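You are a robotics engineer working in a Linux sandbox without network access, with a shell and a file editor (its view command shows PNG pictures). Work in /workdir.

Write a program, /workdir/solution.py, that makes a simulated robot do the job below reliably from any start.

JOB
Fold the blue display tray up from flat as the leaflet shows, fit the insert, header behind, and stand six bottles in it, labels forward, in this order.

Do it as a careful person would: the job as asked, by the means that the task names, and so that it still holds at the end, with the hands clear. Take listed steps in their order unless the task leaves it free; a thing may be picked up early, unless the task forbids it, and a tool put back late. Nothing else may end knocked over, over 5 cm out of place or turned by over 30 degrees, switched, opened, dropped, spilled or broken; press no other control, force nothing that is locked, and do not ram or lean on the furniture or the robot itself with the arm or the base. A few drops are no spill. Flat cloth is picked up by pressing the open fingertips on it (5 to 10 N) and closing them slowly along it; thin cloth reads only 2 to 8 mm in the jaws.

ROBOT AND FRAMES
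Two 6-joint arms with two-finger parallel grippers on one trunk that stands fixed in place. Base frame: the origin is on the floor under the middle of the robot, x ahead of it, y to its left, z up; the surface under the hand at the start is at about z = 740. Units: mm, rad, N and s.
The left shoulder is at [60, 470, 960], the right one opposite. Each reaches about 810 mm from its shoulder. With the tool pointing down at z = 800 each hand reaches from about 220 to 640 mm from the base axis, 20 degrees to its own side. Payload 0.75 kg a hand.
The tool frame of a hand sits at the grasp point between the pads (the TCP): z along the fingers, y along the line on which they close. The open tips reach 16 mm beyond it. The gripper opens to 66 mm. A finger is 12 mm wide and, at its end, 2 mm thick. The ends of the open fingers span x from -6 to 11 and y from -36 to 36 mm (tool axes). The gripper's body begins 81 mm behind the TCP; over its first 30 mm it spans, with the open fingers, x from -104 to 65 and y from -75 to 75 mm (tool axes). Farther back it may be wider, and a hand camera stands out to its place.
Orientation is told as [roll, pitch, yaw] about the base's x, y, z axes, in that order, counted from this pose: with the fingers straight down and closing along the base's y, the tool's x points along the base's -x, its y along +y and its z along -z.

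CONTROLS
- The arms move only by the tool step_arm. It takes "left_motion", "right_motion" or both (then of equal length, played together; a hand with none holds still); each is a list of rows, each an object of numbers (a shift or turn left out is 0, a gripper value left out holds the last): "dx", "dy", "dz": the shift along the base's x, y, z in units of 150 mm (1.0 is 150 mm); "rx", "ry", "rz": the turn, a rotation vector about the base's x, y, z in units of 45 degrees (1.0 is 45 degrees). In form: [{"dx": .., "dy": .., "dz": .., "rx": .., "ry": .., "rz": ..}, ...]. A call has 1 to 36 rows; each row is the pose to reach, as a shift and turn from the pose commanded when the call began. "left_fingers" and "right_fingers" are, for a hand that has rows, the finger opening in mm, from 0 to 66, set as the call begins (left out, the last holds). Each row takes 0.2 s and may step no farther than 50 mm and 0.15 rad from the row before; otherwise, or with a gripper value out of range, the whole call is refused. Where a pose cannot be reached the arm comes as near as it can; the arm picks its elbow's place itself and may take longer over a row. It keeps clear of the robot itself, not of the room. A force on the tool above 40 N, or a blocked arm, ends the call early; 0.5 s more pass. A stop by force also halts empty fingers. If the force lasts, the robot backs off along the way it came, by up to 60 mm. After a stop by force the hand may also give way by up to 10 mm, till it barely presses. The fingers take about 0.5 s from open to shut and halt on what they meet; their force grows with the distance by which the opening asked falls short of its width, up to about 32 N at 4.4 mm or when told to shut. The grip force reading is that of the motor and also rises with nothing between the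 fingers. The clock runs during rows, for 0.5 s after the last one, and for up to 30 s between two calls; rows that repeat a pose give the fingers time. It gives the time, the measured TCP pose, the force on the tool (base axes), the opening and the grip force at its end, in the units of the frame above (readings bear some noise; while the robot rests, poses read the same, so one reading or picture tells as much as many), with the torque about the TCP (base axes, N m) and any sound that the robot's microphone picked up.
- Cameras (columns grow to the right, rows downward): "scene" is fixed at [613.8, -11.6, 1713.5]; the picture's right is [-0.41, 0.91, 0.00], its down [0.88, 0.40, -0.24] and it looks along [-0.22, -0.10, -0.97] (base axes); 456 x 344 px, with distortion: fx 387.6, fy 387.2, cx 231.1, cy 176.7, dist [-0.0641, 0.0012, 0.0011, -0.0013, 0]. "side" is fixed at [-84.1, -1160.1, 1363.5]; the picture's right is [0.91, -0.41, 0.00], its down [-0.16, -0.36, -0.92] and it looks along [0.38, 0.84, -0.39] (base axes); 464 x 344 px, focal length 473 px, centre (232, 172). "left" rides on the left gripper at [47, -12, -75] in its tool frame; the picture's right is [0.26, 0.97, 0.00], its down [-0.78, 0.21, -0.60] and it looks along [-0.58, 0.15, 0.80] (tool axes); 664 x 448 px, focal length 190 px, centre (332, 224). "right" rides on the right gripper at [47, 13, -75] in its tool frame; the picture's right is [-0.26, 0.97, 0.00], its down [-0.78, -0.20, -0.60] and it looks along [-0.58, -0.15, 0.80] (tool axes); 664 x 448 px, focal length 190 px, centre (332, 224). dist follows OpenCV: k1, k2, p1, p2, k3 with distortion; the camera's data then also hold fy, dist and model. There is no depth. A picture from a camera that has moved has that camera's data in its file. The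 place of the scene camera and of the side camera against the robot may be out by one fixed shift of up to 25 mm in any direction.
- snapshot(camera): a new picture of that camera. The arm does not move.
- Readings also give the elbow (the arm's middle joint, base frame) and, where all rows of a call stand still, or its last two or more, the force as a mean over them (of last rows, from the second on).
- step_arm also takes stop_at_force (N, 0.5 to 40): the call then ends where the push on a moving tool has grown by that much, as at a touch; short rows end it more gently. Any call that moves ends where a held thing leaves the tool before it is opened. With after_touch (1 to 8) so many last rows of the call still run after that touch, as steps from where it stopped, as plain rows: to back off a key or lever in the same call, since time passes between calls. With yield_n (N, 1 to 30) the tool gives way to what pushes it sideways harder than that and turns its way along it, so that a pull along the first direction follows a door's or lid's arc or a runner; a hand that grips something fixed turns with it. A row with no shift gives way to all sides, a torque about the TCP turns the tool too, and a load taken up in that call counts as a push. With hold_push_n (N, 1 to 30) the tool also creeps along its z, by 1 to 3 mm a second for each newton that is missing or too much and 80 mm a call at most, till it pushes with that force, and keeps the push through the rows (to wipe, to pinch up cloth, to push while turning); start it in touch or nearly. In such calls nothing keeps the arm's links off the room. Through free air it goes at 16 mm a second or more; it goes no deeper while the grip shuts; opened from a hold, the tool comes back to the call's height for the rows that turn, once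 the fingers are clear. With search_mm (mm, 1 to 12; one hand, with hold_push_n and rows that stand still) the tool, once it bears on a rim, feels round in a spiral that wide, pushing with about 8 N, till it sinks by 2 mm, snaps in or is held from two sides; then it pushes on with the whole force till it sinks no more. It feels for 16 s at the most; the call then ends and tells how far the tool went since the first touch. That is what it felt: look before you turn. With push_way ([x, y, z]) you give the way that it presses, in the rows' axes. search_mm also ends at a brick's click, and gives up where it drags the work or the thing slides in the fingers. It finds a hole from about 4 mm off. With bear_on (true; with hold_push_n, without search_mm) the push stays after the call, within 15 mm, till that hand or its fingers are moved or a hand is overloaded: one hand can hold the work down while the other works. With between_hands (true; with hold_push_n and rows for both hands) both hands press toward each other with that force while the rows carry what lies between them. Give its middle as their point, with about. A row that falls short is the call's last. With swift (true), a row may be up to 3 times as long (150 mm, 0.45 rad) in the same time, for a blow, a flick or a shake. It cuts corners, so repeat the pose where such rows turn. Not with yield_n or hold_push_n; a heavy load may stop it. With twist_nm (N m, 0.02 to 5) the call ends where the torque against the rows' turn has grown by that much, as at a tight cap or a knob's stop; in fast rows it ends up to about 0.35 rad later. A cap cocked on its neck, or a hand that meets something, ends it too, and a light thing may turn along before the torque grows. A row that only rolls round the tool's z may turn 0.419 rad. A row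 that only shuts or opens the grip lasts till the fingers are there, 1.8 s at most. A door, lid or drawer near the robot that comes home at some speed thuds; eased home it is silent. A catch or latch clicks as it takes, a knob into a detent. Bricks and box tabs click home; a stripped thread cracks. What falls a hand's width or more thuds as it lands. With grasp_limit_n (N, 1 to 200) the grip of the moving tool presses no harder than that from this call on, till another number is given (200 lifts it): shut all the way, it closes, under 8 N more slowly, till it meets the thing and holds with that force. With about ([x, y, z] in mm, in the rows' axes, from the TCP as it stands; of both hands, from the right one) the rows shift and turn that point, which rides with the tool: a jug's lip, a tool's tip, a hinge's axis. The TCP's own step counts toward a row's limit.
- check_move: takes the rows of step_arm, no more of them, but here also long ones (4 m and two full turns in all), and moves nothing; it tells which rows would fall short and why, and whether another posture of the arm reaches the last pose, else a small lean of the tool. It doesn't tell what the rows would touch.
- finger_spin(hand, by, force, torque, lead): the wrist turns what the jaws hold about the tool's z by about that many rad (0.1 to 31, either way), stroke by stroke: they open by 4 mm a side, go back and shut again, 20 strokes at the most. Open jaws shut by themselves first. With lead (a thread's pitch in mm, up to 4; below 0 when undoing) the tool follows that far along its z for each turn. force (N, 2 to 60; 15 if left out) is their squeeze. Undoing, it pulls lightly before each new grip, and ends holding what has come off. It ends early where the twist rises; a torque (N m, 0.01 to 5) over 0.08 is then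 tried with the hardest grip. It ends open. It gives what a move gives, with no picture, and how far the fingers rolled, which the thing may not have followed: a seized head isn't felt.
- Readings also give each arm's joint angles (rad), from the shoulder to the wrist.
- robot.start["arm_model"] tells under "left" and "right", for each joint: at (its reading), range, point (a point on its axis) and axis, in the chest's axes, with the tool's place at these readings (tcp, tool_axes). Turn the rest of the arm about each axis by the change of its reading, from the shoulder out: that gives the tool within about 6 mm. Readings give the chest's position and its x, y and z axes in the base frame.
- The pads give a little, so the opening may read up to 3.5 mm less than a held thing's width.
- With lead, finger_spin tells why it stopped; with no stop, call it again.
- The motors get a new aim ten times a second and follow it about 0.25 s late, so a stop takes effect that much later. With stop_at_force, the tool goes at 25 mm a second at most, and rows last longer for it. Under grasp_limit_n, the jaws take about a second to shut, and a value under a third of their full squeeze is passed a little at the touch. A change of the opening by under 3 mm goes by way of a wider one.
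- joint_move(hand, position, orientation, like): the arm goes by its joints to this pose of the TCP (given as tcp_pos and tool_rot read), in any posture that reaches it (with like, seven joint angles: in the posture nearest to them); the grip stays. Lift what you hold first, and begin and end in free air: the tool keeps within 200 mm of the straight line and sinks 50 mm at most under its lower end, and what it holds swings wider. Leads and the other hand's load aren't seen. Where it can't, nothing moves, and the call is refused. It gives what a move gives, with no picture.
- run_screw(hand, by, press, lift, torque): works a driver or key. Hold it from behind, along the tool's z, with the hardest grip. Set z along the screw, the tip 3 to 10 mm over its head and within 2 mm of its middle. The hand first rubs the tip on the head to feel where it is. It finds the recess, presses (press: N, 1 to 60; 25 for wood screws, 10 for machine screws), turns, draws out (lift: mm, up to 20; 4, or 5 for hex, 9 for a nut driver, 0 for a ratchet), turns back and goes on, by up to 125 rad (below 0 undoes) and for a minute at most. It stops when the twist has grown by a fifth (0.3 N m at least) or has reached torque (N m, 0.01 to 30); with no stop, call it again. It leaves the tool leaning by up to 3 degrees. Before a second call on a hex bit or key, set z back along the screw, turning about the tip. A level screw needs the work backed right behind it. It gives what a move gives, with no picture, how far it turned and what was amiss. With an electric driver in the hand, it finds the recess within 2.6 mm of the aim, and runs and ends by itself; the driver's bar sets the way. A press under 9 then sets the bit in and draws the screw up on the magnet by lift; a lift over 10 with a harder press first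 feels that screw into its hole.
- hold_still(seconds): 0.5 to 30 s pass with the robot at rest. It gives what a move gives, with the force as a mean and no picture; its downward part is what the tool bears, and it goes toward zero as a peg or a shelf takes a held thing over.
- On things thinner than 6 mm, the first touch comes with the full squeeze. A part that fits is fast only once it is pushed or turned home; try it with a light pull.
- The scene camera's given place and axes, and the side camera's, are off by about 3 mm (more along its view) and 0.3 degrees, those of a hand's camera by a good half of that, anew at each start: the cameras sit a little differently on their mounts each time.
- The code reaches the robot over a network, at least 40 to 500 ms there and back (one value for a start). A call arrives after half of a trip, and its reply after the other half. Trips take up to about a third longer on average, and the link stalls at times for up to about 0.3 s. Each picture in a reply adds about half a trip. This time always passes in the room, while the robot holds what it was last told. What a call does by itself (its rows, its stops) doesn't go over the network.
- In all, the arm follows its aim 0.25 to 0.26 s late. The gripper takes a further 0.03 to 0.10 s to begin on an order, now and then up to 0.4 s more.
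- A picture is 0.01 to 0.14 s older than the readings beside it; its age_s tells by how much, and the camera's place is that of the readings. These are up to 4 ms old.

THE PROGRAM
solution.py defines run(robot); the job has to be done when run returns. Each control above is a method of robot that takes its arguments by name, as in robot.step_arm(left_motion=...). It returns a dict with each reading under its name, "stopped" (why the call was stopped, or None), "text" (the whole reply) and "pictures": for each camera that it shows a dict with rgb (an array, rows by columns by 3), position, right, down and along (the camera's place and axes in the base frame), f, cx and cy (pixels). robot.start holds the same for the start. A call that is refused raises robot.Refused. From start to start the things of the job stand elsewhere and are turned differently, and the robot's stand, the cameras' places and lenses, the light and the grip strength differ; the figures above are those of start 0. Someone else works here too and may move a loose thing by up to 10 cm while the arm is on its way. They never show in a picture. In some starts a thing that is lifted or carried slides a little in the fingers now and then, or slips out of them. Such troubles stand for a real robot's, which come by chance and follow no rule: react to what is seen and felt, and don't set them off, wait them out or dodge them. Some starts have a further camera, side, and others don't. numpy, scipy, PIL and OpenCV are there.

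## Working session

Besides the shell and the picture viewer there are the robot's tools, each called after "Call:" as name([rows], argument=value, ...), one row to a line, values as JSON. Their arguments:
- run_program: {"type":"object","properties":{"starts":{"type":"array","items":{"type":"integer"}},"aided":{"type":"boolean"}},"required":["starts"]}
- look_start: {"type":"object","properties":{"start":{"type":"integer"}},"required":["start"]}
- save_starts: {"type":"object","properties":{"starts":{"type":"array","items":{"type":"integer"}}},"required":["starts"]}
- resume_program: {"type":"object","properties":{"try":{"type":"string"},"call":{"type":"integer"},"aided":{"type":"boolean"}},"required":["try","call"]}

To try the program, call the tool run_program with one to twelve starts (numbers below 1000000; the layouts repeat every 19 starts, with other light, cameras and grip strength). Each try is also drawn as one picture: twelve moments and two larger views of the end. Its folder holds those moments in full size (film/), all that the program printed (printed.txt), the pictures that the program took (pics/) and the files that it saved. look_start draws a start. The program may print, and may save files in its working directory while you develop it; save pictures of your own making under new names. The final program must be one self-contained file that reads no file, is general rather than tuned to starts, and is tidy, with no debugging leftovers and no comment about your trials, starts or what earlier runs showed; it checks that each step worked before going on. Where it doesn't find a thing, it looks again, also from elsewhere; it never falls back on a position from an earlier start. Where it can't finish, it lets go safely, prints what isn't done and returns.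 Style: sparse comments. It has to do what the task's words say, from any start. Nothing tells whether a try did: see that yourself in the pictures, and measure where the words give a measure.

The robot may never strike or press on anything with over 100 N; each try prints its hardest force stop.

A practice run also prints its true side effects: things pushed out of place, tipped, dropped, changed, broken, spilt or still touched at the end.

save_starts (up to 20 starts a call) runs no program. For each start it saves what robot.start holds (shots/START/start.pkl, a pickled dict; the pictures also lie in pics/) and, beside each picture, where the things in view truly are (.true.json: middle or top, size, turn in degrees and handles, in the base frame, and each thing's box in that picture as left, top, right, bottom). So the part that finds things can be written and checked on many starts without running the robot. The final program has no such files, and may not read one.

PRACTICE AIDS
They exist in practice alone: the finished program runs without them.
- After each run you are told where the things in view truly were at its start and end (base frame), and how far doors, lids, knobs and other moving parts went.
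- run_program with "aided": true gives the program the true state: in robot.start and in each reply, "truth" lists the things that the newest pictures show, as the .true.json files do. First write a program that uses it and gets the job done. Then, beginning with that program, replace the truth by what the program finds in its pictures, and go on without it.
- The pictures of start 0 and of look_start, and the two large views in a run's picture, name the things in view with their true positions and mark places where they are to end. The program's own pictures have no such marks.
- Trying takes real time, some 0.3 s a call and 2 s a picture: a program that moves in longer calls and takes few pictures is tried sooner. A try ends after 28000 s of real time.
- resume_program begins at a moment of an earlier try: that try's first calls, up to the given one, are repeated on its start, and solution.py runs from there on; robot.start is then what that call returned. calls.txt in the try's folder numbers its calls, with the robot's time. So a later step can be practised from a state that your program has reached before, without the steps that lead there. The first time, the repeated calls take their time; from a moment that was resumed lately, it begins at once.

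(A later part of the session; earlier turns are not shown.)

View /workdir/runs/057_start208/film.png

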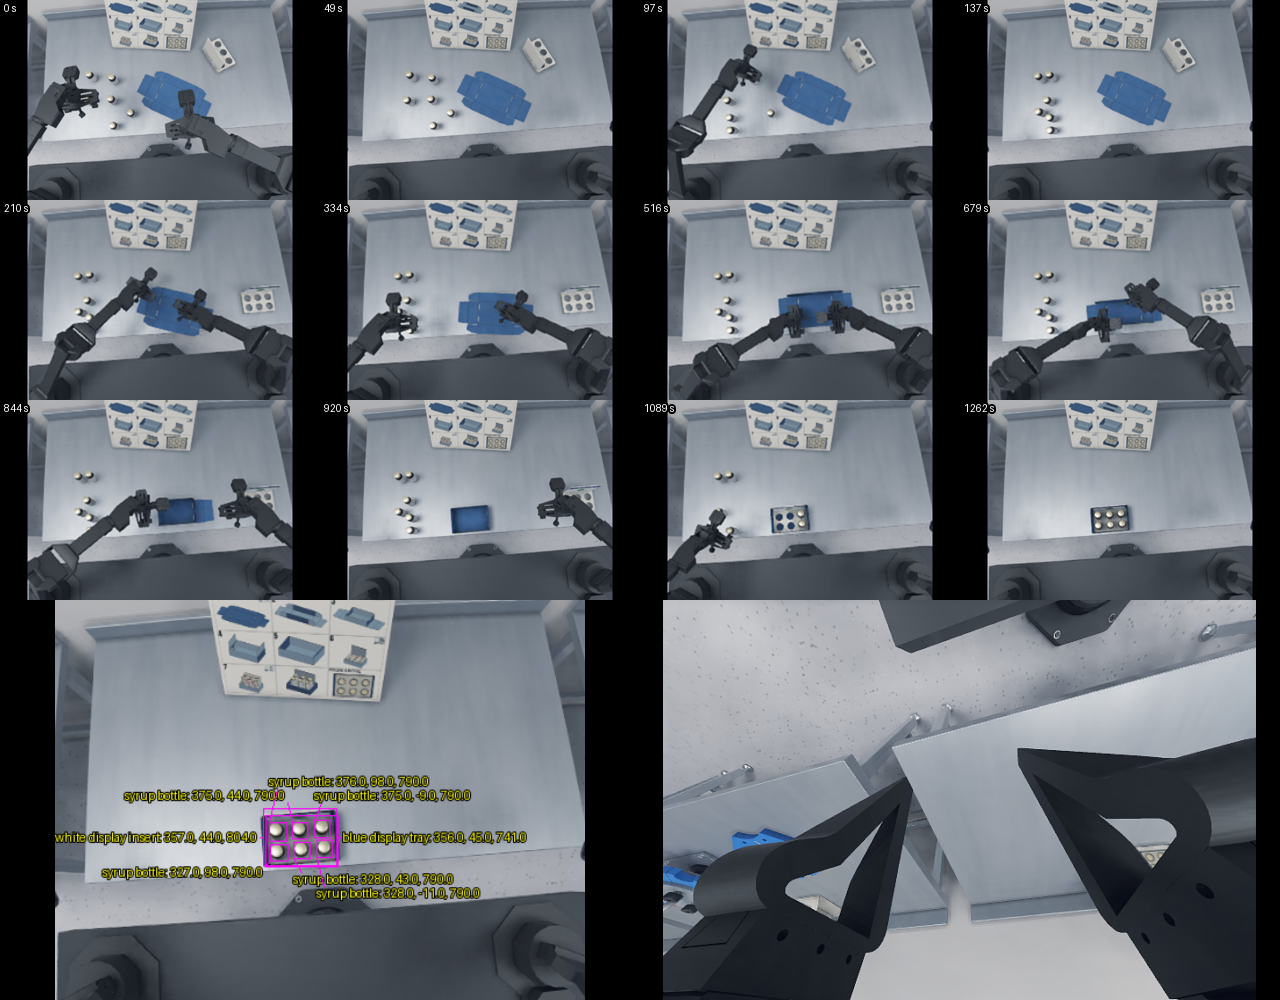

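```bash
cd /workdir && cat src/a_base.py src/b_cam.py src/c_hand.py
```

```text
import contextlib
import copy
import functools
import itertools

import numpy as np
import cv2
from scipy.ndimage import map_coordinates
from scipy.optimize import least_squares
from scipy.spatial.transform import Rotation

TABLE = 740.0
CARD = 1.6
UP = np.array([0.0, 0.0, 1.0])
DOWN = np.diag([-1.0, 1.0, -1.0])
rad = np.radians


class Failed(Exception):
    """A step did not work."""


class Slipped(Failed):
    """What the fingers touched has left them."""


def rx(a):
    c, s = np.cos(a), np.sin(a)
    return np.array([[1, 0, 0], [0, c, -s], [0, s, c]])


def ry(a):
    c, s = np.cos(a), np.sin(a)
    return np.array([[c, 0, s], [0, 1, 0], [-s, 0, c]])


def rz(a):
    c, s = np.cos(a), np.sin(a)
    return np.array([[c, -s, 0], [s, c, 0], [0, 0, 1]])


def expm(v):
    return cv2.Rodrigues(np.array(v, float))[0]


def logm(R):
    return Rotation.from_matrix(R).as_rotvec()


def vec(*v):
    return np.array(v, float)


def unit(v):
    return np.asarray(v, float) / np.linalg.norm(v)


def wrap(a):
    return (a + np.pi) % (2 * np.pi) - np.pi


def heading(R):
    return np.arctan2(R[1, 0], R[0, 0])


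def jacobian(f, x, steps):
    f0 = f(x)
    return f0, np.array([(f(x + d) - f0) / h for d, h in zip(np.diag(steps), steps)]).T


# ---------------------------------------------------------------- kinematics

SHOULDER = {"left": vec(60, 470, 960), "right": vec(60, -470, 960)}
UPPER, FORE, HAND = vec(60, 0, 300), 300.0, 199.8
Q_LOW = vec(-3.0, -1.75, 0.33, -2.95, -1.75, -2.95)
Q_HIGH = vec(3.0, 1.19, 3.0, 2.95, 2.12, 2.95)
TIP = vec(4.0, 0.0, 16.0)


def chain(side, q):
    """Elbow, wrist and tool rotation."""
    base = rz(q[0])
    elbow = SHOULDER[side] + base @ ry(q[1]) @ UPPER
    fore = base @ ry(q[1] + q[2])
    return elbow, elbow + fore[:, 2] * FORE, fore @ rz(q[3]) @ ry(q[4]) @ rz(q[5])


def forward(side, q):
    _, wrist, R = chain(side, q)
    return wrist + R[:, 2] * HAND, R


def inverse(side, p, R, near=None):
    w = p - R[:, 2] * HAND - SHOULDER[side]
    upper, bend = np.linalg.norm(UPPER), np.arctan2(UPPER[0], UPPER[2])
    e = np.arccos(np.clip((w @ w - upper ** 2 - FORE ** 2) / (2 * upper * FORE), -1, 1))
    q0 = np.arctan2(w[1], w[0])
    q1 = np.arctan2(np.hypot(w[0], w[1]), w[2]) - np.arctan2(FORE * np.sin(e), upper + FORE * np.cos(e)) - bend
    M = (rz(q0) @ ry(q1 + e + bend)).T @ R
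    q = vec(q0, q1, e + bend, np.arctan2(M[1, 2], M[0, 2]), np.arccos(np.clip(M[2, 2], -1, 1)),
            np.arctan2(M[2, 1], -M[2, 0]))
    if near is not None:
        other = vec(*q[:3], wrap(q[3] + np.pi), -q[4], wrap(q[5] + np.pi))
        if np.abs(other - near)[3:5].sum() < np.abs(q - near)[3:5].sum():
            return other
    return q


def in_range(q, margin=0.0):
    return bool(np.all(q > Q_LOW + margin) and np.all(q < Q_HIGH - margin))


def gravity(side, q):
    """Rough torques of the arm's own weight on shoulder, elbow, roll and pitch joints (N m)."""
    elbow, wrist, R = chain(side, q)
    across, fore = rz(q[0])[:, 1], (wrist - elbow) / FORE
    pitch = (rz(q[0]) @ ry(q[1] + q[2]) @ rz(q[3]))[:, 1]
    hand = wrist + R[:, 2] * 90
    arms = [0.4 * (elbow - SHOULDER[side]) + 0.9 * ((elbow + wrist) / 2 + hand - 2 * SHOULDER[side]),
            0.9 * ((wrist - elbow) / 2 + hand - elbow), 0.9 * (hand - wrist), 0.9 * (hand - wrist)]
    return vec(*[0.00981 * (a[0] * ax[1] - a[1] * ax[0]) for a, ax in zip(arms, (across, across, fore, pitch))])


# joint zeros, sag under the arm's weight, tool offset, base offset
CAL_SD = np.r_[[0.015] * 3, [0.05] * 3, [0.003, 0.004, 0.015, 0.015], [1.5] * 3, [0.02] * 3, [2.5] * 3, [0.004] * 3]


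def actual(side, q, cal):
    """Where the tool really is when the joints read q."""
    q = q + cal[:6]
    q[1:5] += cal[6:10] * gravity(side, q)
    p, R = forward(side, q)
    tilt = expm(cal[19:22])
    return SHOULDER[side] + tilt @ (p + R @ cal[10:13] - SHOULDER[side]) + cal[16:19], tilt @ R @ expm(cal[13:16])


# ---------------------------------------------------------------- cameras

def nominal_mount(side):
    s = 1 if side == "right" else -1
    u, _, v = np.linalg.svd(np.array([[-0.256 * s, 0.9667, 0], [-0.7755, -0.2055 * s, -0.597],
                                      [-0.5771, -0.1528 * s, 0.8023]]).T)
    return vec(47.2, 12.5 * s, -75), u @ v


def ramp(v, low, high):
    return np.clip((v - low) / (high - low), 0, 1)


def grid(xs, ys, step, z):
    x, y = np.meshgrid(np.arange(*xs, step), np.arange(*ys, step), indexing="ij")
    return np.stack([x, y, np.full(x.shape, z)], -1).astype(float)


def circle(radius, count, z=0.0):
    a = np.arange(count) * 2 * np.pi / count
    return np.c_[radius * np.cos(a), radius * np.sin(a), np.full(count, z)]


class View:
    """A picture with its camera's pose."""

    def __init__(self, pic, p=None, R=None):
        self.rgb = np.asarray(pic["rgb"])
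        self.f, self.c = vec(pic["f"], pic.get("fy", pic["f"])), vec(pic["cx"] - 0.5, pic["cy"] - 0.5)
        self.dist = pic.get("dist")
        self.p = np.array(pic["position"], float) if p is None else p
        self.R = np.column_stack([pic["right"], pic["down"], pic["along"]]) if R is None else R
        self.soft = cv2.GaussianBlur(self.rgb.astype(np.float32), (0, 0), 0.6)
        self.h, self.w = self.rgb.shape[:2]
        self.free = np.ones((self.h, self.w), np.float32)

    def project(self, X, p=None, R=None):
        Y = (X - (self.p if p is None else p)) @ (self.R if R is None else R)
        u = Y[..., :2] / np.maximum(Y[..., 2:], 1e-3)
        if self.dist is not None:
            r = np.minimum((u * u).sum(-1, keepdims=True), 2.0)
            u = u * (1 + r * (self.dist[0] + r * self.dist[1]))
        return u * self.f + self.c

    def rays(self, u):
        v = d = (np.asarray(u, float) - self.c) / self.f
        if self.dist is not None:
            for _ in range(4):
                r = (v * v).sum(-1, keepdims=True)
                v = d / (1 + r * (self.dist[0] + r * self.dist[1]))
        return np.concatenate([v, np.ones_like(v[..., :1])], -1) @ self.R.T

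    def on_plane(self, u, z):
        d = self.rays(u)
        return self.p + d * (z - self.p[2]) / np.minimum(d[..., 2:], -1e-6)

    def sample(self, image, u, order=1):
        u = np.clip(u, -10, 5000)
        if image.ndim == 3:
            return np.stack([self.sample(image[..., k], u, order) for k in range(image.shape[2])], -1)
        return map_coordinates(image, [u[..., 1], u[..., 0]], order=order, cval=0)

    def at(self, image, X):
        """The image's values at these points of the room; 0 where they are not in view."""
        u = np.round(self.project(X)).clip(-1, 5000).astype(int)
        seen = (u >= 0).all(-1) & (u < (self.w, self.h)).all(-1)
        return (image * self.free)[u[..., 1] * seen, u[..., 0] * seen] * seen

    def crop(self, X, margin):
        part, u = copy.copy(self), self.project(X)
        low = np.clip(u.min(0) - margin, 0, (self.w - 16, self.h - 16)).astype(int)
        high = np.clip(u.max(0) + margin, low + 16, (self.w, self.h)).astype(int)
        box = slice(low[1], high[1]), slice(low[0], high[0])
        part.rgb, part.soft, part.free, part.c = self.rgb[box], self.soft[box], self.free[box], self.c - low
        part.w, part.h, part.table = *(high - low), self.table
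        return part

    def table(self):
        """The colour of the bare table."""
        X = grid((280, 620), (-560, 520), 10, TABLE).reshape(-1, 3)
        colours = np.stack([self.at(self.soft[..., k], X) for k in range(3)], 1)
        colours = colours[(colours[:, 0] > 90) & (colours[:, 2] < 1.5 * colours[:, 0])]
        return np.median(colours, 0) if len(colours) > 20 else vec(170, 180, 200)

    def blueness(self):
        return (self.soft[..., 2] - self.soft[..., 0]) / (self.soft[..., 2] + self.soft[..., 0] + 20)

    def warmth(self):
        return (self.table[2] - self.table[0]) / (self.table[2] + self.table[0] + 20) - self.blueness()

    def greenness(self):
        r, g, b = np.moveaxis(self.soft / self.table, -1, 0)
        return ramp((g - np.maximum(r, b)) / (g + 0.1), 0.05, 0.22)


def peak(score, strength):
    """Sub-sample place of each row's best score."""
    k = np.clip(score.argmax(1), 1, score.shape[1] - 2)
    i = np.arange(len(k))
    a, b, c = strength[i, k - 1], strength[i, k], strength[i, k + 1]
    return k + np.clip(0.5 * (a - c) / np.minimum(a - 2 * b + c, -1e-3), -1, 1)


def robust_fit(residual, x, steps, prior_sd, scale, sd=1.0, rounds=4):
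    """Gauss-Newton with Cauchy weights and a prior at zero; gives x, residuals, information."""
    for _ in range(rounds):
        r, J = jacobian(residual, x, steps)
        w = 1 / (1 + (r / scale) ** 2) / sd ** 2
        info = J.T @ (J * w[:, None])
        x = x - np.linalg.solve(info + np.diag(prior_sd ** -2.0), J.T @ (w * r) + x / prior_sd ** 2)
    return x, residual(x), info


def fit_mount(pic, side, width):
    """The camera's place on its hand, from the outline of the fingers in its picture."""
    p0, R0 = nominal_mount(side)
    view = View(pic, p0, R0)
    corners = np.array([[9.2, 0, 16.15], [-1.05, 0, 16.15], [-25.2, 6.3, -55], [21, 25, -42]])
    kind = np.repeat([0, 1, 2], [4, 20, 14])
    part = np.r_[np.linspace(0.25, 0.75, 4), np.linspace(0.05, 0.75, 20), np.linspace(0.04, 0.6, 14)]
    a, b = corners[[0, 1, 0]][kind], corners[[1, 2, 3]][kind]
    X, T = a + (b - a) * part[:, None] + [0, width / 2, 0], (b - a) * 0.01
    X, T = np.vstack([X, X * [1, -1, 1]]), np.vstack([T, T * [1, -1, 1]])
    outward = np.r_[np.where(kind == 2, 1, -1), np.where(kind == 2, -1, 1)]
    x = np.zeros(6)

    def seen(x, X):
        return view.project(X, p0 + x[:3], expm(x[3:]) @ R0)

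    for reach in (12, 7, 3, 2):
        u = seen(x, X)
        t = seen(x, X + T) - u
        n = np.c_[t[:, 1], -t[:, 0]] * (outward / np.linalg.norm(t, axis=1))[:, None]
        s = np.arange(-reach - 3, reach + 3.1, 0.25)
        v = view.sample(view.soft[..., 2], u[:, None] + n[:, None] * s[:, None])
        rise = v[:, 14:-10] - v[:, 10:-14]
        score = rise * (v[:, :-24] < 0.62 * v[:, 24:])
        ok = score.max(1) > 8
        goal = u + n * (0.25 * peak(score, rise) - reach)[:, None]
        x, _, _ = robust_fit(lambda x: ((seen(x, X) - goal) * n).sum(1)[ok], x, [0.01] * 3 + [1e-5] * 3,
                             vec(2, 2, 2.5, 0.003, 0.003, 0.003), reach / 4, 0.6)
    return p0 + x[:3], expm(x[3:]) @ R0


def finger_mask(view, mount, width):
    """1 where the hand's own fingers do not cover the picture."""
    free = np.ones((view.h, view.w), np.uint8)
    tip = [[9.2, 0, 16.2], [-1.1, 0, 16.2]]
    bars = (tip + [[-25.5, 6.3, -55], [-25.5, 27, -55], [-17, 6, -55], [0, 0, 0]],
            tip + [[21, 25, -42], [22, 4, -42], [15, 4, -45], [0, 0, 0]],
            [[x, y, z] for y in (4.5, 26) for x, z in ((21, -41), (26.5, -46), (28, -53), (25, -64), (14, -48), (14, -64))],
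            [[x, y, z] for y in (5, 26) for x, z in ((-26, -54), (25, -59), (25, -80), (-5, -80), (-26, -66))])
    for bar in bars:
        for s in (1, -1):
            u = view.project((np.array(bar) + [0, width / 2, 0]) * [1, s, 1], *mount)
            cv2.fillConvexPoly(free, cv2.convexHull(np.clip(u, -3000, 3000).astype(np.int32)), 0)
    return cv2.erode(free, np.ones((5, 5), np.uint8)).astype(np.float32)


# ---------------------------------------------------------------- hands

PLAY = vec(3.6, 11.3, 7.6, 2, 1.5, 4) * 1e-3
SAG = vec(2.4, 2.5, 14, 7) * 1e-3
GIVE = vec(4, 4, 4, 8, 4, 8) * 1e-3
HULL = np.array([(4, y, 16) for y in (-35, 35)] + [(x, y, -77) for x in (-24, 24) for y in (-77, 77)]
                + [(x, y, z) for x, z in ((66, -72), (-120, -97)) for y in (-26, 26)], float)


def pieces(a, b, step, turn):
    return int(np.ceil(max(1, np.linalg.norm(b[0] - a[0]) / step, np.linalg.norm(logm(b[1] @ a[1].T)) / turn)))


def between(a, b, n):
    spin = logm(b[1] @ a[1].T)
    return [(a[0] + (b[0] - a[0]) * k / n, expm(spin * k / n) @ a[1]) for k in range(1, n + 1)]


class Hand:
    """One arm. Poses are true poses; friction and sag in the joints are made up for."""

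    def __init__(self, robot, side):
        self.robot, self.side = robot, side
        self.sign = 1 if side == "right" else -1
        self.cal = np.zeros(len(CAL_SD))
        self.q = None
        self.read(robot.start)
        p, R = forward(side, self.q - np.r_[0, SAG * gravity(side, self.q), 0])
        self.command, self.goal = (p, DOWN if np.linalg.norm(logm(R @ DOWN.T)) < 0.04 else R), self.q.copy()
        self.way = np.zeros(6)
        self.push, self.contact, self.loading = np.zeros(3), TIP, False
        self.mount = fit_mount(robot.start["pictures"][side], side, self.width)

    def read(self, reply):
        side = self.side
        joints = np.array(reply[side + "_joint angles"])[[0, 1, 3, 4, 5, 6]] * [self.sign, 1, 1, self.sign, 1, self.sign]
        R = Rotation.from_euler("xyz", reply[side + "_tool_rot"]).as_matrix() @ DOWN
        self.q = inverse(side, np.array(reply[side + "_tcp_pos"]), R, joints)
        self.width, self.grip = reply[side + "_width"], reply[side + "_finger_force"]
        self.force = np.array(reply[side + "_ft_force"])

    def pose(self):
        return actual(self.side, self.q, self.cal)

    def aim(self):
        return actual(self.side, self.goal, self.cal)

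    def point(self, offset=TIP):
        p, R = self.pose()
        return p + R @ offset

    def joints(self, p, R, near=None):
        """The joint readings at which the tool is truly at this pose."""
        q = inverse(self.side, p, R, near)
        for _ in range(4):
            (pr, Rr), (pa, Ra) = forward(self.side, q), actual(self.side, q, self.cal)
            q = inverse(self.side, pr + p - pa, R @ Ra.T @ Rr, q)
        return q

    def room(self, *poses):
        """How far the joints stay from their limits, and elbow and wrist from being straight, in all these poses."""
        Q = np.array([self.joints(*pose) for pose in poses])
        straight = min((Q[:, 2].min() - Q_LOW[2]) / 3, Q[:, 4].min() - 0.2)
        return min((Q - Q_LOW).min(), (Q_HIGH - Q).min(), straight, 1.9 - abs(Q[:, 3]).max())

    def plan(self, poses, step=30.0, turn=0.12):
        """Joint goals along straight lines through the poses."""
        last, goals = self.aim(), [self.goal]
        for pose in poses:
            for p, R in between(last, pose, pieces(last, pose, step, turn)):
                goals.append(self.joints(p, R, goals[-1]))
                if not in_range(goals[-1], -0.03):
                    raise Failed(f"the {self.side} arm cannot reach {np.round(p)}")
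            last = pose
        return goals[1:]

    def route(self, p, R, clear=0.0, load=()):
        """Poses on a way up, across and down; across, no part of the hand or its load is lower than clear."""
        hull = np.vstack([HULL, *load])

        def raised(p, R):
            return p + UP * max(TABLE + clear - (p[2] + hull @ R[2]).min(), 0), R

        first, last = raised(*self.aim()), raised(p, R)
        q0, q1 = self.joints(*first, self.goal), self.joints(*last)
        w0, w1 = chain(self.side, q0)[1], chain(self.side, q1)[1]
        n, poses = int(max(abs(q1 - q0)[3:].max() / 0.3, np.linalg.norm(w1 - w0) / 90)) + 1, [first]
        for t in np.arange(1, n) / n:
            q = inverse(self.side, w0 + (w1 - w0) * t - UP * HAND, DOWN)
            q[3:] = (q0 + (q1 - q0) * t)[3:]
            poses.append(raised(*actual(self.side, q, self.cal)))
        return poses + [last, (p, R)]

    def torques(self, q):
        """What the joints must add (N m) for the hand to push with the force wanted."""
        def work(q):
            p, R = forward(self.side, q)
            return (p + R @ self.contact) @ self.push / 1000
        return jacobian(work, q, np.full(6, 1e-5))[1] if self.push.any() else np.zeros(6)

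    def bear(self, force=(0, 0, 0), contact=None):
        """From the next move on, this point of the hand pushes with that force."""
        self.push, self.contact = np.array(force, float), self.contact if contact is None else contact
        self.loading = self.push.any()

    def lead(self, q):
        """The command for a joint goal; each joint is led by its sag and by its friction's dead band."""
        torque = self.torques(q)
        if self.loading:
            loaded = np.minimum(abs(torque) / 0.5, 1)
            self.way = self.way * (1 - loaded) + np.sign(torque) * loaded
        else:
            self.way = np.clip(self.way + (q - self.goal) / 0.001, -1, 1)
        self.goal, self.loading = q, False
        led = q + self.way * PLAY + torque * GIVE
        led[1:5] -= SAG * gravity(self.side, q)
        return forward(self.side, np.clip(led, Q_LOW, Q_HIGH))

    def rows(self, commands):
        (p0, R0), self.command = self.command, commands[-1]
        values = [[*(p - p0) / 150, *logm(R @ R0.T) / (np.pi / 4)] for p, R in commands]
        return [dict(zip(("dx", "dy", "dz", "rx", "ry", "rz"), map(float, v))) for v in values]

    def learn(self, focus=TIP):
        """Takes what the hand, at rest in free air, still lacks of its goal as an error of the command."""
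        (p, R), (p1, R1) = self.aim(), self.pose()
        if np.linalg.norm(logm(R @ R1.T)) < 0.02:
            p1, R1 = p1 + (R1 - R) @ focus, R
        self.command = self.command[0] + p1 - p, R1 @ R.T @ self.command[1]
        self.goal = self.joints(p1, R1, self.goal)

    def resync(self, command=None):
        """Plans on from where the hand is; after a stop, that is its command too."""
        self.command, self.goal, self.way = command or forward(self.side, self.q), self.q.copy(), np.zeros(6)
        self.bear()

    def lag(self):
        """How far the fingertips stand above their goal."""
        p, R = self.aim()
        return (self.point() - p - R @ TIP)[2]

    def bearing(self, p):
        """The heading from the shoulder to a point."""
        return np.arctan2(*(p - SHOULDER[self.side])[1::-1])

    def glide(self, first, last, pivot):
        """The room and the poses of the best level way: the pivot goes straight, the hand turns about the upright."""
        a, b = (p + R @ pivot for p, R in (first, last))
        turn, ways = heading(last[1] @ first[1].T), []
        for spin in (turn, turn - 2 * np.pi * np.sign(turn + 1e-9)):
            turned = [(t, rz(spin * ramp(t, 0.15, 0.9)) @ first[1]) for t in np.linspace(0, 1, 5 + int(abs(spin) / 0.3))]
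            poses = [(a + (b - a) * t - R @ pivot, R) for t, R in turned[:-1]] + [last]
            jump = abs(np.diff([self.joints(*pose)[5] for pose in poses])).max()
            ways.append((self.room(*poses) - (jump > 2) - 0.001 * abs(spin), poses))
            if ways[0][0] > 0.05:
                break
        return max(ways, key=lambda way: way[0])

    def look(self):
        pic = self.robot.snapshot(camera=self.side)["pictures"][self.side]
        view = View(pic, *self.camera(self.q, self.cal))
        view.hand, view.q, view.free = self, self.q.copy(), finger_mask(view, self.mount, self.width)
        return view

    def camera(self, q, cal):
        p, R = actual(self.side, q, cal)
        return p + R @ self.mount[0], R @ self.mount[1]
```

```bash
cd /workdir && cat src/d2_model.py src/d3_things.py src/d_tray.py src/e_rig.py
```

```text
# ---------------------------------------------------------------- the tray as a hinged model

WALL, END = 58.45, 90.7
WALL_HEIGHT = 47.55
EAR, TOP, INNER, END_EDGE = 88.6, 138.0, 142.8, 189.1
ENDS = {1: "right", -1: "left"}
SIDES = {1: "back", -1: "front"}


def tray_panels():
    """Each panel's flat outline, which of its edges are cut, and its creases (name, point, axis) down to the floor."""
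    panels = [([(END, WALL), (-END, WALL), (-END, -WALL), (END, -WALL)], "0000", (1, 1), [])]
    for s, side in SIDES.items():
        wall = [(side, (0, WALL * s), (s, 0, 0))]
        panels.append(([(89.4, WALL), (89.4, 106), (-89.4, 106), (-89.4, WALL)], "0100", (1, s), wall))
        for e, end in ENDS.items():
            outline = [(EAR, 61.1), (139.5, 61.1), (143.5, 65.2), (143.5, 88.5), (118.3, 102.55), (EAR, 104.5)]
            panels.append((outline, "111110", (e, s), [(f"{end} {side} ear", (EAR * e, 0), (0, -e, 0))] + wall))
    for e, end in ENDS.items():
        outer, top, inner = ((f"{end} {name}", (x * e, 0), (0, -e, 0)) for name, x in (("outer", END), ("top", TOP), ("inner", INNER)))
        panels += [([(END, -59.7), (TOP, -59.7), (TOP, 59.7), (END, 59.7)], "1010", (e, 1), [outer]),
                   ([(TOP, -57), (INNER, -57), (INNER, 57), (TOP, 57)], "1010", (e, 1), [top, outer]),
                   ([(INNER, -56.7), (END_EDGE, -53.6), (END_EDGE, 53.6), (INNER, 56.7)], "1110", (e, 1), [inner, top, outer])]
        panels += [([(END_EDGE, 21), (191, 21.5), (191, 41.5), (END_EDGE, 42)], "1110", (e, s), [inner, top, outer]) for s in SIDES]
    return [(np.c_[np.array(o) * flip, np.full(len(o), CARD / 2)], cut, creases) for o, cut, flip, creases in panels]


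PANELS = tray_panels()
SLOTS = [np.array([(85, 19, CARD), (88.4, 19, CARD), (88.4, 43.6, CARD), (85, 43.6, CARD)]) * (e, s, 1) for e in ENDS for s in SIDES]
CREASES = sorted({c[0] for panel in PANELS for c in panel[2]})


class Frame:
    """A place and heading on the table."""

    def __init__(self, x, y, yaw):
        self.origin, self.yaw, self.R = vec(x, y, TABLE), yaw, rz(yaw)

    def at(self, *point):
        return self.origin + self.R @ vec(*point)

    def local(self, p):
        return (p - self.origin) @ self.R


def frame(state):
    return Frame(state["x"], state["y"], state["yaw"])


def flat_tray(x, y, yaw):
    return dict(x=x, y=y, yaw=yaw, **dict.fromkeys(CREASES, 0.0))


def tray_faces(state, eye):
    """Polygons in the base frame that face the eye, in drawing order, each with 1 for blue or 0 for bare."""
    place = frame(state)
    eye, faces, edges = place.local(eye), [], []
    shut = tuple(end for end in ENDS.values() if state[f"{end} outer"] > 0.5)
    for P, cut, creases in PANELS:
        normal = UP
        if creases and creases[0][0].startswith(shut):
            cut = ""
        for name, point, axis in creases:
            R, point = expm(vec(*axis) * state[name]), vec(*point, CARD / 2)
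            P, normal = (P - point) @ R.T + point, R @ normal
        half = normal * np.sign((eye - P[0]) @ normal) * CARD / 2
        faces.append((P + half, 1))
        if not creases and state["front"] < 1:
            faces += [(slot, 0) for slot in SLOTS]
        for a, b, is_cut in zip(P, np.roll(P, -1, 0), cut):
            out = a - P.mean(0)
            if is_cut == "1" and (out - (b - a) * (out @ (b - a)) / ((b - a) @ (b - a))) @ (eye - a) > 0:
                edges.append((np.array([a + half, b + half, b - half, a - half]), 0))
    return [(P @ place.R.T + place.origin, value) for P, value in faces + edges]


def draw(view, polygons, scale):
    """Paints convex polygons as the view would see them, at a fraction of its size."""
    fine = 3 * scale
    image = np.zeros((int(view.h * scale) * 3, int(view.w * scale) * 3), np.uint8)
    for P, value in polygons:
        depth = (P - view.p) @ view.R[:, 2] - 15
        if depth.max() <= 0:
            continue
        if depth.min() < 0:
            kept = []
            for a, b, da, db in zip(P, np.roll(P, -1, 0), depth, np.roll(depth, -1)):
                kept += [a] * int(da >= 0) + [a + (b - a) * da / (da - db + 1e-12)] * int(da * db < 0)
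            P = np.array(kept)
        u = (view.project(P) + 0.5) * fine - 0.5
        cv2.fillConvexPoly(image, cv2.convexHull(np.round(u * 16).astype(np.int32)), int(255 * value), cv2.LINE_8, 4)
    return cv2.resize(image, None, fx=1 / 3, fy=1 / 3, interpolation=cv2.INTER_AREA).astype(np.float32) / 255


def shrink(image, scale):
    h, w = image.shape[:2]
    k = round(1 / scale)
    return cv2.resize(image[:h // k * k, :w // k * k], (w // k, h // k), interpolation=cv2.INTER_AREA)


def disc(radius):
    return cv2.getStructuringElement(cv2.MORPH_ELLIPSE, (2 * radius + 1, 2 * radius + 1))


def blue_card(view):
    """How much of each pixel is blue card, and whether the pixel tells anything."""
    blue, bright = view.blueness(), view.soft[..., 2]
    solid = cv2.morphologyEx(((blue > 0.24) & (bright > 60) & (view.free > 0)).astype(np.uint8), cv2.MORPH_OPEN, disc(2))
    count, labels, stats, _ = cv2.connectedComponentsWithStats(cv2.dilate(solid, disc(4)))
    if count < 2:
        raise Failed("no blue card in view")
    near = labels == 1 + stats[1:, 4].argmax()
    high = np.median(blue[near & (solid > 0)])
    low = np.median(blue[(blue < 0.2) & (bright > 90)])
    share = np.clip(0.5 + (blue - low - 0.42 * (high - low)) / (0.7 * (high - low)), 0, 1)
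    dark = (bright < 0.62 * np.median(bright[near & (solid > 0)])) & (share < 0.7)
    dark = cv2.dilate(cv2.morphologyEx(dark.astype(np.uint8), cv2.MORPH_OPEN, disc(2)), disc(3))
    return share * near, view.free * (1 - dark) * (near | (share < 0.5))


class Match:
    """Fits named values of a model so that its drawing agrees with what the views show."""

    def __init__(self, views, shown, faces):
        self.views, self.faces = views, faces
        self.shown = [shown(view) for view in views]
        self.small = {}

    def residual(self, state, scale):
        if scale not in self.small:
            self.small[scale] = [(shrink(a.astype(np.float32), scale), shrink(b.astype(np.float32), scale) ** 4) for a, b in self.shown]
        return np.concatenate([cv2.GaussianBlur((draw(view, self.faces(state, view.p), scale) - seen) * weight, (0, 0), 0.8).ravel()
                               for view, (seen, weight) in zip(self.views, self.small[scale])])

    def cost(self, state, scale):
        r = self.residual(state, scale)
        return float(r @ r) / scale ** 2

    def scan(self, state, name, values, scale=0.5):
        return min((dict(state, **{name: v}) for v in values), key=lambda s: self.cost(s, scale))

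    def refine(self, state, names, scales=(0.125, 0.25, 0.5, 1), rounds=5):
        units = vec(*[1 if name in ("x", "y", "z") else 0.008 if name == "yaw" else 0.02 for name in names])
        for scale in scales:
            steps = units * 0.3 / scale

            def moved(d):
                return dict(state, **{name: state[name] + v for name, v in zip(names, d * steps)})

            for _ in range(rounds):
                r = self.residual(state, scale)
                J = np.array([self.residual(moved(d), scale) - r for d in np.eye(len(names))])
                used = abs(J).sum(0) > 0
                J = J[:, used]
                d = -np.linalg.solve(J @ J.T + np.eye(len(names)) * 0.05, J @ r[used])
                tries = [(float(r @ r) / scale ** 2, 0)] + [(self.cost(moved(d * k), scale), k) for k in (1, 2.5)]
                if min(tries)[1] == 2.5:
                    tries.append((self.cost(moved(d * 7), scale), 7))
                d = d * min(tries)[1]
                state = moved(d)
                if abs(d).max() < 0.3:
                    break
        return state

    def misfit(self, state):
        """Area that disagrees, as a share of the model's area in view."""
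        area = sum((draw(view, self.faces(state, view.p), 0.5) * shrink(weight.astype(np.float32), 0.5)).sum()
                   for view, (_, weight) in zip(self.views, self.shown))
        return self.cost(state, 0.5) / (4 * area + 1)


# ---------------------------------------------------------------- bottles

TALL, RADIUS = 96.0, 17.5
BOTTLE = [([(14.5, 0), (17, 2), (17.5, 9)], 1), ([(17.6, 9), (17.6, 68.3)], 0),
          ([(17.5, 68.3), (17, 72), (15, 75.5), (11.8, 78)], 1), ([(11.6, 78), (11.6, 82)], 1), ([(14, 82), (14, 95), (13, 96)], 0)]
BOTTLE = [(np.vstack([circle(r, 28, z - TALL / 2) for r, z in rings]), value) for rings, value in BOTTLE]


def standing(x, y, floor=0.0):
    return dict(x=x, y=y, z=TABLE + floor + TALL / 2, yaw=0.0, tilt=0.0)


def middle(bottle):
    return vec(bottle["x"], bottle["y"], bottle["z"])


def axes(bottle):
    return rz(bottle["yaw"]) @ ry(bottle["tilt"])


def bottle_faces(bottle, eye):
    """Hulls in drawing order, each with 1 for dark glass."""
    p, R = middle(bottle), axes(bottle)
    level = (eye - p) @ R[:, 2]
    parts = sorted(BOTTLE, key=lambda part: -abs(np.clip(level, part[0][0, 2], part[0][-1, 2]) - level))
    return [(P @ R.T + p, value) for P, value in parts]


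def glass(view):
    return ramp(view.soft[..., 2] / view.table[2], 0.72, 0.25) * ramp(view.blueness(), 0.32, 0.2)


def bottle_score(view, X, axis):
    """How much the view looks like a bottle with its middle at each of the points X."""
    facing = view.p - X
    facing -= (facing @ axis)[..., None] * axis
    facing /= np.linalg.norm(facing, axis=-1, keepdims=True) + 1e-9
    beside = np.cross(axis, facing)

    def on(image, *spots):
        return np.array([view.at(image, X + axis * (z - TALL / 2) + r * (np.cos(a) * facing + np.sin(a) * beside))
                         for r, a, z in spots])

    dark, cream = glass(view), ramp(view.warmth(), 0.02, 0.07) * ramp(view.soft[..., 0] / view.table[0], 0.5, 0.7)
    top = [(0, 0, 94)] + [(9, a, 94) for a in (0, 1.57, -1.57, 3.14)] if axis[2] > 0.5 else [(14, a, z) for a in (-0.7, 0, 0.7) for z in (86, 92)]
    shoulder = on(dark, *[(16.6, a, 72.5) for a in (-1.2, -0.8, -0.4, 0, 0.4, 0.8, 1.2)]).mean(0)
    label = on(dark, *[(17.5, a, z) for a in (-0.6, 0.6) for z in (20, 55)]).mean(0)
    around = on(dark, (25, 1.57, 75), (25, -1.57, 75)).mean(0)
    return (shoulder - on(dark, *top).mean(0) - 0.5 * around - 0.5 * label).clip(0) * on(cream, *top).mean(0)


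def spot_bottles(view, xs=(200, 700), ys=(-250, 580), floor=0.0, lying=False):
    """Scores and rough poses of what looks like bottles, the best first."""
    X = grid(xs, ys, 2.0 + lying, TABLE + floor + (RADIUS if lying else TALL / 2))
    ways = np.arange(0, 6.28, 0.2618) if lying else [0.0]
    scores = np.array([bottle_score(view, X, rz(a) @ vec(1, 0, 0) if lying else UP) for a in ways])
    score, found = cv2.GaussianBlur(scores.max(0), (0, 0), 0.8), []
    while score.max() > 0.12:
        k = np.unravel_index(score.argmax(), score.shape)
        found.append((score[k], dict(zip("xyz", X[k]), yaw=ways[scores[:, k[0], k[1]].argmax()], tilt=lying * np.pi / 2)))
        score[np.linalg.norm(X - X[k], axis=-1) < 30] = 0
    return found


def fit_bottle(view, bottle, names=("x", "y")):
    """The pose that best explains the dark glass in the view, and the misfit."""
    hull = np.vstack([P for P, _ in bottle_faces(bottle, view.p)])
    part = view.crop(hull, 24)
    for scales, reach in (((0.5,), 12), ((1,), 3)):
        hull = np.vstack([P for P, _ in bottle_faces(bottle, view.p)])
        near = cv2.dilate(draw(part, [(hull, 1)], 1), disc(reach))
        match = Match([part], lambda v: (glass(v), v.free * near), bottle_faces)
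        bottle = match.refine(bottle, names, scales, 8)
    return bottle, match.misfit(bottle)


def label_heading(view, bottle):
    """The way in which the label's green dot faces, if it is in view."""
    p, R = middle(bottle), axes(bottle)
    eye = (view.p - p) @ R
    span = np.arccos(min(RADIUS / np.hypot(*eye[:2]), 1)) - 0.1
    angles = np.arctan2(eye[1], eye[0]) + np.linspace(-span, span, 81)
    X = np.array([[(RADIUS * np.cos(a), RADIUS * np.sin(a), z - TALL / 2) for a in angles] for z in np.arange(24, 43.0)])
    r, g, b = np.moveaxis(view.soft / view.table, -1, 0)
    green = view.at(ramp((g - np.maximum(r, (r + b) / 2)) / (g + 0.1), 0.04, 0.12), X @ R.T + p).sum(0)
    if span < 0.3 or green.sum() * span * RADIUS / 40 < 10:
        return None
    a = green @ angles / green.sum()
    way = R @ vec(np.cos(a), np.sin(a), 0)
    return np.arctan2(way[1], way[0])


# ---------------------------------------------------------------- the insert

DECK, HEADER_Y, HEADER_TOP, HOLE = 20.0, 50.3, 125.0, 18.5
HOLES = np.array([(x, y, DECK) for y in (19.8, -28.3) for x in (54, 0, -54)])
SLAB = np.array([(x * a, y * b, z) for x, y in ((83, 50.5), (78, 55.5)) for a in (1, -1) for b in (1, -1) for z in (0, DECK)])
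HEADER = np.array([(x, HEADER_Y + y, z) for x in (75, -75) for y in (1, -1) for z in (DECK, HEADER_TOP)])


def spot_insert(view, xs=(220, 760), ys=(-760, -100), floor=0.0):
    """The score and rough pose of what looks most like the insert; on the tray's floor its header is behind."""
    step, pad = 3.0, 108
    xs, ys = (xs[0] - pad, xs[1] + pad), (ys[0] - pad, ys[1] + pad)

    def plane(image, z):
        return view.at(image, grid(xs, ys, step, TABLE + floor + z)).astype(np.float32)

    def mean(image, kernel):
        return cv2.filter2D(image, -1, kernel / kernel.sum())

    radius = np.hypot(*np.mgrid[-8:9, -8:9]) * step
    red, warm = plane(view.soft[..., 0], DECK), ramp(view.warmth(), 0.01, 0.05) * ramp(view.soft[..., 0] / view.table[0], 0.6, 0.8)
    rim = cv2.erode(cv2.blur(red, (2, 2)), ((radius > 21.5) & (radius < 24)).astype(np.uint8))
    hole = ramp(1 - mean(red, 1.0 * (radius < 16)) / (rim + 1), 0.0, 0.25) * (rim > 0.5 * view.table[0])
    if floor:
        hole = np.maximum(hole, bottle_score(view, grid(xs, ys, step, TABLE + floor + TALL / 2), UP).astype(np.float32))
    band = ramp(view.blueness(), 0.15, 0.3)
    cues = [(hole, HOLES, 1.0), (plane(warm, DECK), [(x, y) for x in (-77, -27, 27, 77) for y in (-50, -4, 44)], 0.2),
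            (plane(band, 111), [(x, HEADER_Y) for x in (-70, -25, 25, 70)], 0.25),
            (plane(view.greenness(), 63.5), [(0, HEADER_Y)], 1.5),
            (plane(warm, 115), [(x, HEADER_Y) for x in (-68, -25, 25, 68)], 0.25)]
    k, best = int(pad / step), (0.0, None)
    h, w = red.shape[0] - 2 * k, red.shape[1] - 2 * k
    for yaw in np.arange(*((-2.8, -0.3) if floor else (-np.pi, np.pi)), rad(4)):
        score = np.zeros((h, w), np.float32)
        for image, points, weight in cues:
            for i, j in np.round(np.array(points)[:, :2] @ rz(yaw)[:2, :2].T / step).astype(int) + k:
                score += weight * image[i:i + h, j:j + w]
        score = cv2.blur(score, (3, 3))
        if score.max() > best[0]:
            i, j = np.unravel_index(score.argmax(), score.shape)
            best = score.max(), (vec(xs[0] + pad + i * step, ys[0] + pad + j * step, TABLE + floor), rz(yaw))
    return best


def fit_insert(view, pose, slack=(20, 20, 0.01, 1e-4, 1e-4, 0.2), reaches=(7, 4, 2.5, 2), holes=range(6)):
    """Fits the rims of the holes; gives the pose and how many rims' worth of edge agrees."""
    p0, R0 = pose
    N = np.tile(circle(1, 32), (len(holes), 1))
    P, x = np.repeat(HOLES[list(holes)], 32, 0) + N * HOLE, np.zeros(6)

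    def seen(x, P):
        return view.project(P @ (R0 @ expm(x[3:])).T + p0 + R0 @ x[:3])

    eye = (view.p - p0) @ R0
    cross = P + (eye - P) * ((HEADER_Y - P[:, 1:2]) / (eye[1] - P[:, 1:2] + 1e-9))
    hidden = (eye[1] > HEADER_Y) & (abs(cross[:, 0]) < 80) & (cross[:, 2] < HEADER_TOP + 12)
    for reach in reaches:
        u = seen(x, P)
        t = seen(x, P + np.cross(UP, N) * 0.5) - u
        n = np.c_[t[:, 1], -t[:, 0]] / np.linalg.norm(t, axis=1)[:, None]
        n *= np.sign(((seen(x, P + N * 0.5) - u) * n).sum(1))[:, None]
        line = u[:, None] + n[:, None] * np.arange(-reach - 2, reach + 2.1, 0.5)[:, None]
        red, free = view.sample(view.soft[..., 0], line), view.sample(view.free, line)
        rise = red[:, 5:-3] - red[:, 3:-5]
        score = rise * (red[:, 8:] > 1.12 * red[:, :-8]) * (free[:, 8:] * free[:, :-8] > 0.9)
        ok = (score.max(1) > 4) & ~hidden
        if ok.sum() < 24:
            return pose, 0.0
        goal = u + n * (0.5 * peak(score, rise) - reach)[:, None]
        x, r, _ = robust_fit(lambda x: ((seen(x, P) - goal) * n).sum(1)[ok], x, [0.01] * 3 + [1e-5] * 3, vec(*slack), reach / 4)
    return (p0 + R0 @ x[:3], R0 @ expm(x[3:])), (abs(r) < 0.7).sum() / 32


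def header_shown(view, pose):
    """Whether the header's green dot is seen where this pose puts it."""
    return view.at(view.greenness(), pose[0] + (circle(9, 8) @ rx(np.pi / 2) + (0, HEADER_Y - 1, 63.5)) @ pose[1].T).mean() > 0.25


# ---------------------------------------------------------------- the flat blank

BLANK_EDGES = [((0, 106), (88, 106)), ((90, 104.4), (118.3, 102.55)), ((118.3, 102.55), (143.5, 88.5)),
               ((143.5, 88.5), (143.5, 65.2)), ((141, 56.7), (189.1, 53.6)), ((189.1, 53.6), (189.1, 43)),
               ((189.1, 20), (189.1, 0))]


def blank_outline(step=4.0):
    points, normals = [], []
    for a, b in np.array(BLANK_EDGES, float):
        t = unit(b - a)
        for s in np.arange(2, np.linalg.norm(b - a) - 1.5, step):
            for flip in ((1, 1), (1, -1), (-1, 1), (-1, -1)):
                points.append([*(a + t * s) * flip, CARD])
                normals.append([*vec(-t[1], t[0]) * flip, 0])
    return np.array(points), np.array(normals)


def blue_edges(view, X, N, T, reach, p=None, R=None):
    """Where blue card ends near the points X, searching along N: pixels, their normals, which were found."""
    u = view.project(X, p, R)
    t = view.project(X + T * 0.5, p, R) - u
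    n = np.c_[t[:, 1], -t[:, 0]] / (np.linalg.norm(t, axis=1)[:, None] + 1e-9)
    n *= np.sign(((view.project(X + N * 0.5, p, R) - u) * n).sum(1))[:, None]
    line = u[:, None] + n[:, None] * np.arange(-reach - 3, reach + 3.1, 0.5)[:, None]
    blue, red, free = (view.sample(i, line) for i in (view.blueness(), view.soft[..., 0], view.free))
    rise = red[:, 7:-5] - red[:, 5:-7]
    score = rise * ((blue[:, :-12] > 0.2) & (blue[:, 12:] < blue[:, :-12] - 0.12) & (red[:, 12:] > 60)
                    & (free[:, :-12] > 0.9) & (free[:, 12:] > 0.9))
    return u + n * (0.5 * peak(score, rise) - reach)[:, None], n, score.max(1) > 6


def sight_blank(view, pose, reaches=(30, 20, 12, 8, 5, 4, 3, 3)):
    """The camera's pose in the frame of the flat blank, with its information matrix and the share of edge found."""
    X, N = blank_outline()
    T, spin = np.cross(N, UP), rz(pose[2])
    p, R = spin.T @ (view.p - [*pose[:2], TABLE]), spin.T @ view.R
    x = np.zeros(6)
    for reach in reaches:
        pc, Rc = p + x[:3], expm(x[3:]) @ R
        P = X - np.outer(((pc - X) * N).sum(1) > 0, [0, 0, 0.9])
        goal, n, ok = blue_edges(view, P, N, T, reach, pc, Rc)
        ok &= (P - pc) @ Rc[:, 2] > 20
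        if ok.sum() < 30:
            return None
        x, r, info = robust_fit(lambda x: ((view.project(P[ok], p + x[:3], expm(x[3:]) @ R) - goal[ok]) * n[ok]).sum(1),
                                x, [0.01] * 3 + [1e-5] * 3, vec(25, 25, 25, 0.12, 0.12, 0.12), reach / 5, 1.0)
    shown = (view.sample(view.free, view.project(X, pc, Rc)) > 0.9) & ((X - pc) @ Rc[:, 2] > 20)
    return p + x[:3], expm(x[3:]) @ R, info, (abs(r) < 1).sum() / max(shown.sum(), 1)


def calibrate(hands, sightings, poses):
    """Both arms' errors, the blank's poses and the residuals that fit all sightings (view, index of the pose, result)."""
    n = len(CAL_SD)
    floor = np.diag(np.r_[[0.3] * 3, [0.0012] * 3] ** 2)
    weights = [np.linalg.cholesky(np.linalg.inv(np.linalg.inv(s[2] + np.eye(6) * 1e-4) + floor)).T for _, _, s in sightings]

    def residual(x):
        out = [x[:2 * n] / np.tile(CAL_SD, 2), (x[2 * n:] - np.ravel(poses)) / 100]
        for (view, k, (ps, Rs, _, _)), W in zip(sightings, weights):
            i = hands.index(view.hand)
            p, R = view.hand.camera(view.q, x[i * n:i * n + n])
            pose = x[2 * n + 3 * k:]
            spin = rz(pose[2])
            out.append(W @ np.r_[spin.T @ (p - [*pose[:2], TABLE]) - ps, logm(spin.T @ R @ Rs.T)])
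        return np.concatenate(out)

    x = np.r_[hands[0].cal, hands[1].cal, np.ravel(poses)]
    for _ in range(3):
        r, J = jacobian(residual, x, np.full(len(x), 1e-5))
        x = x - np.linalg.lstsq(J, r, rcond=None)[0]
    return (x[:n], x[n:2 * n]), list(x[2 * n:].reshape(-1, 3)), residual(x)[2 * n + 3 * len(poses):].reshape(-1, 6)


# ---------------------------------------------------------------- moving

def tool(yaw=0.0, lean=0.0, toward=None):
    """Fingers down and closing along yaw + 90 degrees, then leaned so that they point toward a heading."""
    toward = yaw if toward is None else toward
    return expm(lean * vec(np.sin(toward), -np.cos(toward), 0)) @ rz(yaw) @ DOWN


def tool_yaw(R):
    return np.arctan2(-R[0, 1], R[1, 1])


def above(pose, height):
    return pose[0] + UP * height, pose[1]


class Rig:
    def __init__(self, robot):
        self.robot = robot
        self.left, self.right = self.hands = [Hand(robot, "left"), Hand(robot, "right")]
        self.clicks = 0

    def move(self, hand, *poses, fingers=None, step=30.0, turn=0.11, rest=1, learn=False, **options):
        """Moves a hand along straight lines through the poses."""
        goals, commands = hand.plan(poses, step, turn), [hand.command]
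        for goal in goals + goals[-1:] * rest:
            command = hand.lead(goal)
            commands += between(commands[-1], command, pieces(commands[-1], command, 48, 0.14))
        if fingers is not None:
            options[hand.side + "_fingers"] = float(fingers)
        for first in range(1, len(commands), 36):
            try:
                reply = self.robot.step_arm(**{hand.side + "_motion": hand.rows(commands[first:first + 36])}, **options)
            except self.robot.Refused as refusal:
                hand.resync(commands[first - 1])
                raise Failed(str(refusal))
            self.clicks += str(reply.get("heard")).count("click")
            for each in self.hands:
                each.read(reply)
                if reply["stopped"]:
                    each.resync()
            if reply["stopped"]:
                raise (Slipped if "left the tool" in reply["stopped"] else Failed)(reply["stopped"])
            if "out of reach" in reply["text"]:
                hand.resync(hand.command)
                raise Failed(f"the {hand.side} arm fell short")
        if learn:
            hand.learn()

    def travel(self, hand, p, R, clear=0.0, load=(), **options):
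        self.move(hand, *hand.route(p, R, clear, load), step=42, turn=0.13, learn=True, **options)

    def place(self, hand, p, R, focus=TIP):
        """Goes to a pose in free air and corrects if it is well off it."""
        for tolerance in (2.2, 3.0, 0):
            self.move(hand, (p, R))
            hand.learn(focus)
            if np.linalg.norm(hand.point(focus) - p - R @ focus) < tolerance:
                break

    def home(self, hand):
        self.travel(hand, vec(250, -560 * hand.sign, TABLE + 230), DOWN, 150, fingers=66, grasp_limit_n=200)

    def aside(self, hand):
        self.travel(hand, vec(330, -300 * hand.sign, TABLE + 190), DOWN, 150)

    def gaze(self, hand, target, distance, yaw=None, lean=0.0, toward=0.0, clear=140.0):
        """Takes a picture of a point; the hand leans outward as far as it needs to."""
        out = hand.bearing(target)
        yaw = out if yaw is None else yaw
        for more in np.arange(0, 1.1, 0.08):
            R = tool(0, more, out) @ DOWN @ tool(yaw, lean, toward)
            ray = R @ unit([-0.12, 0, 1])
            p = target - ray * distance - R @ hand.mount[0]
            p += ray * min((p[2] + HULL @ R[2]).min() - TABLE - clear, 0) / -ray[2]
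            if hand.room((p, R)) > 0.06:
                self.travel(hand, p, R, clear, fingers=66, grasp_limit_n=200, rest=2)
                return hand.look()
        raise Failed(f"the {hand.side} hand cannot look at {np.round(target)}")

    def scene(self):
        return View(self.robot.snapshot(camera="scene")["pictures"]["scene"])
```

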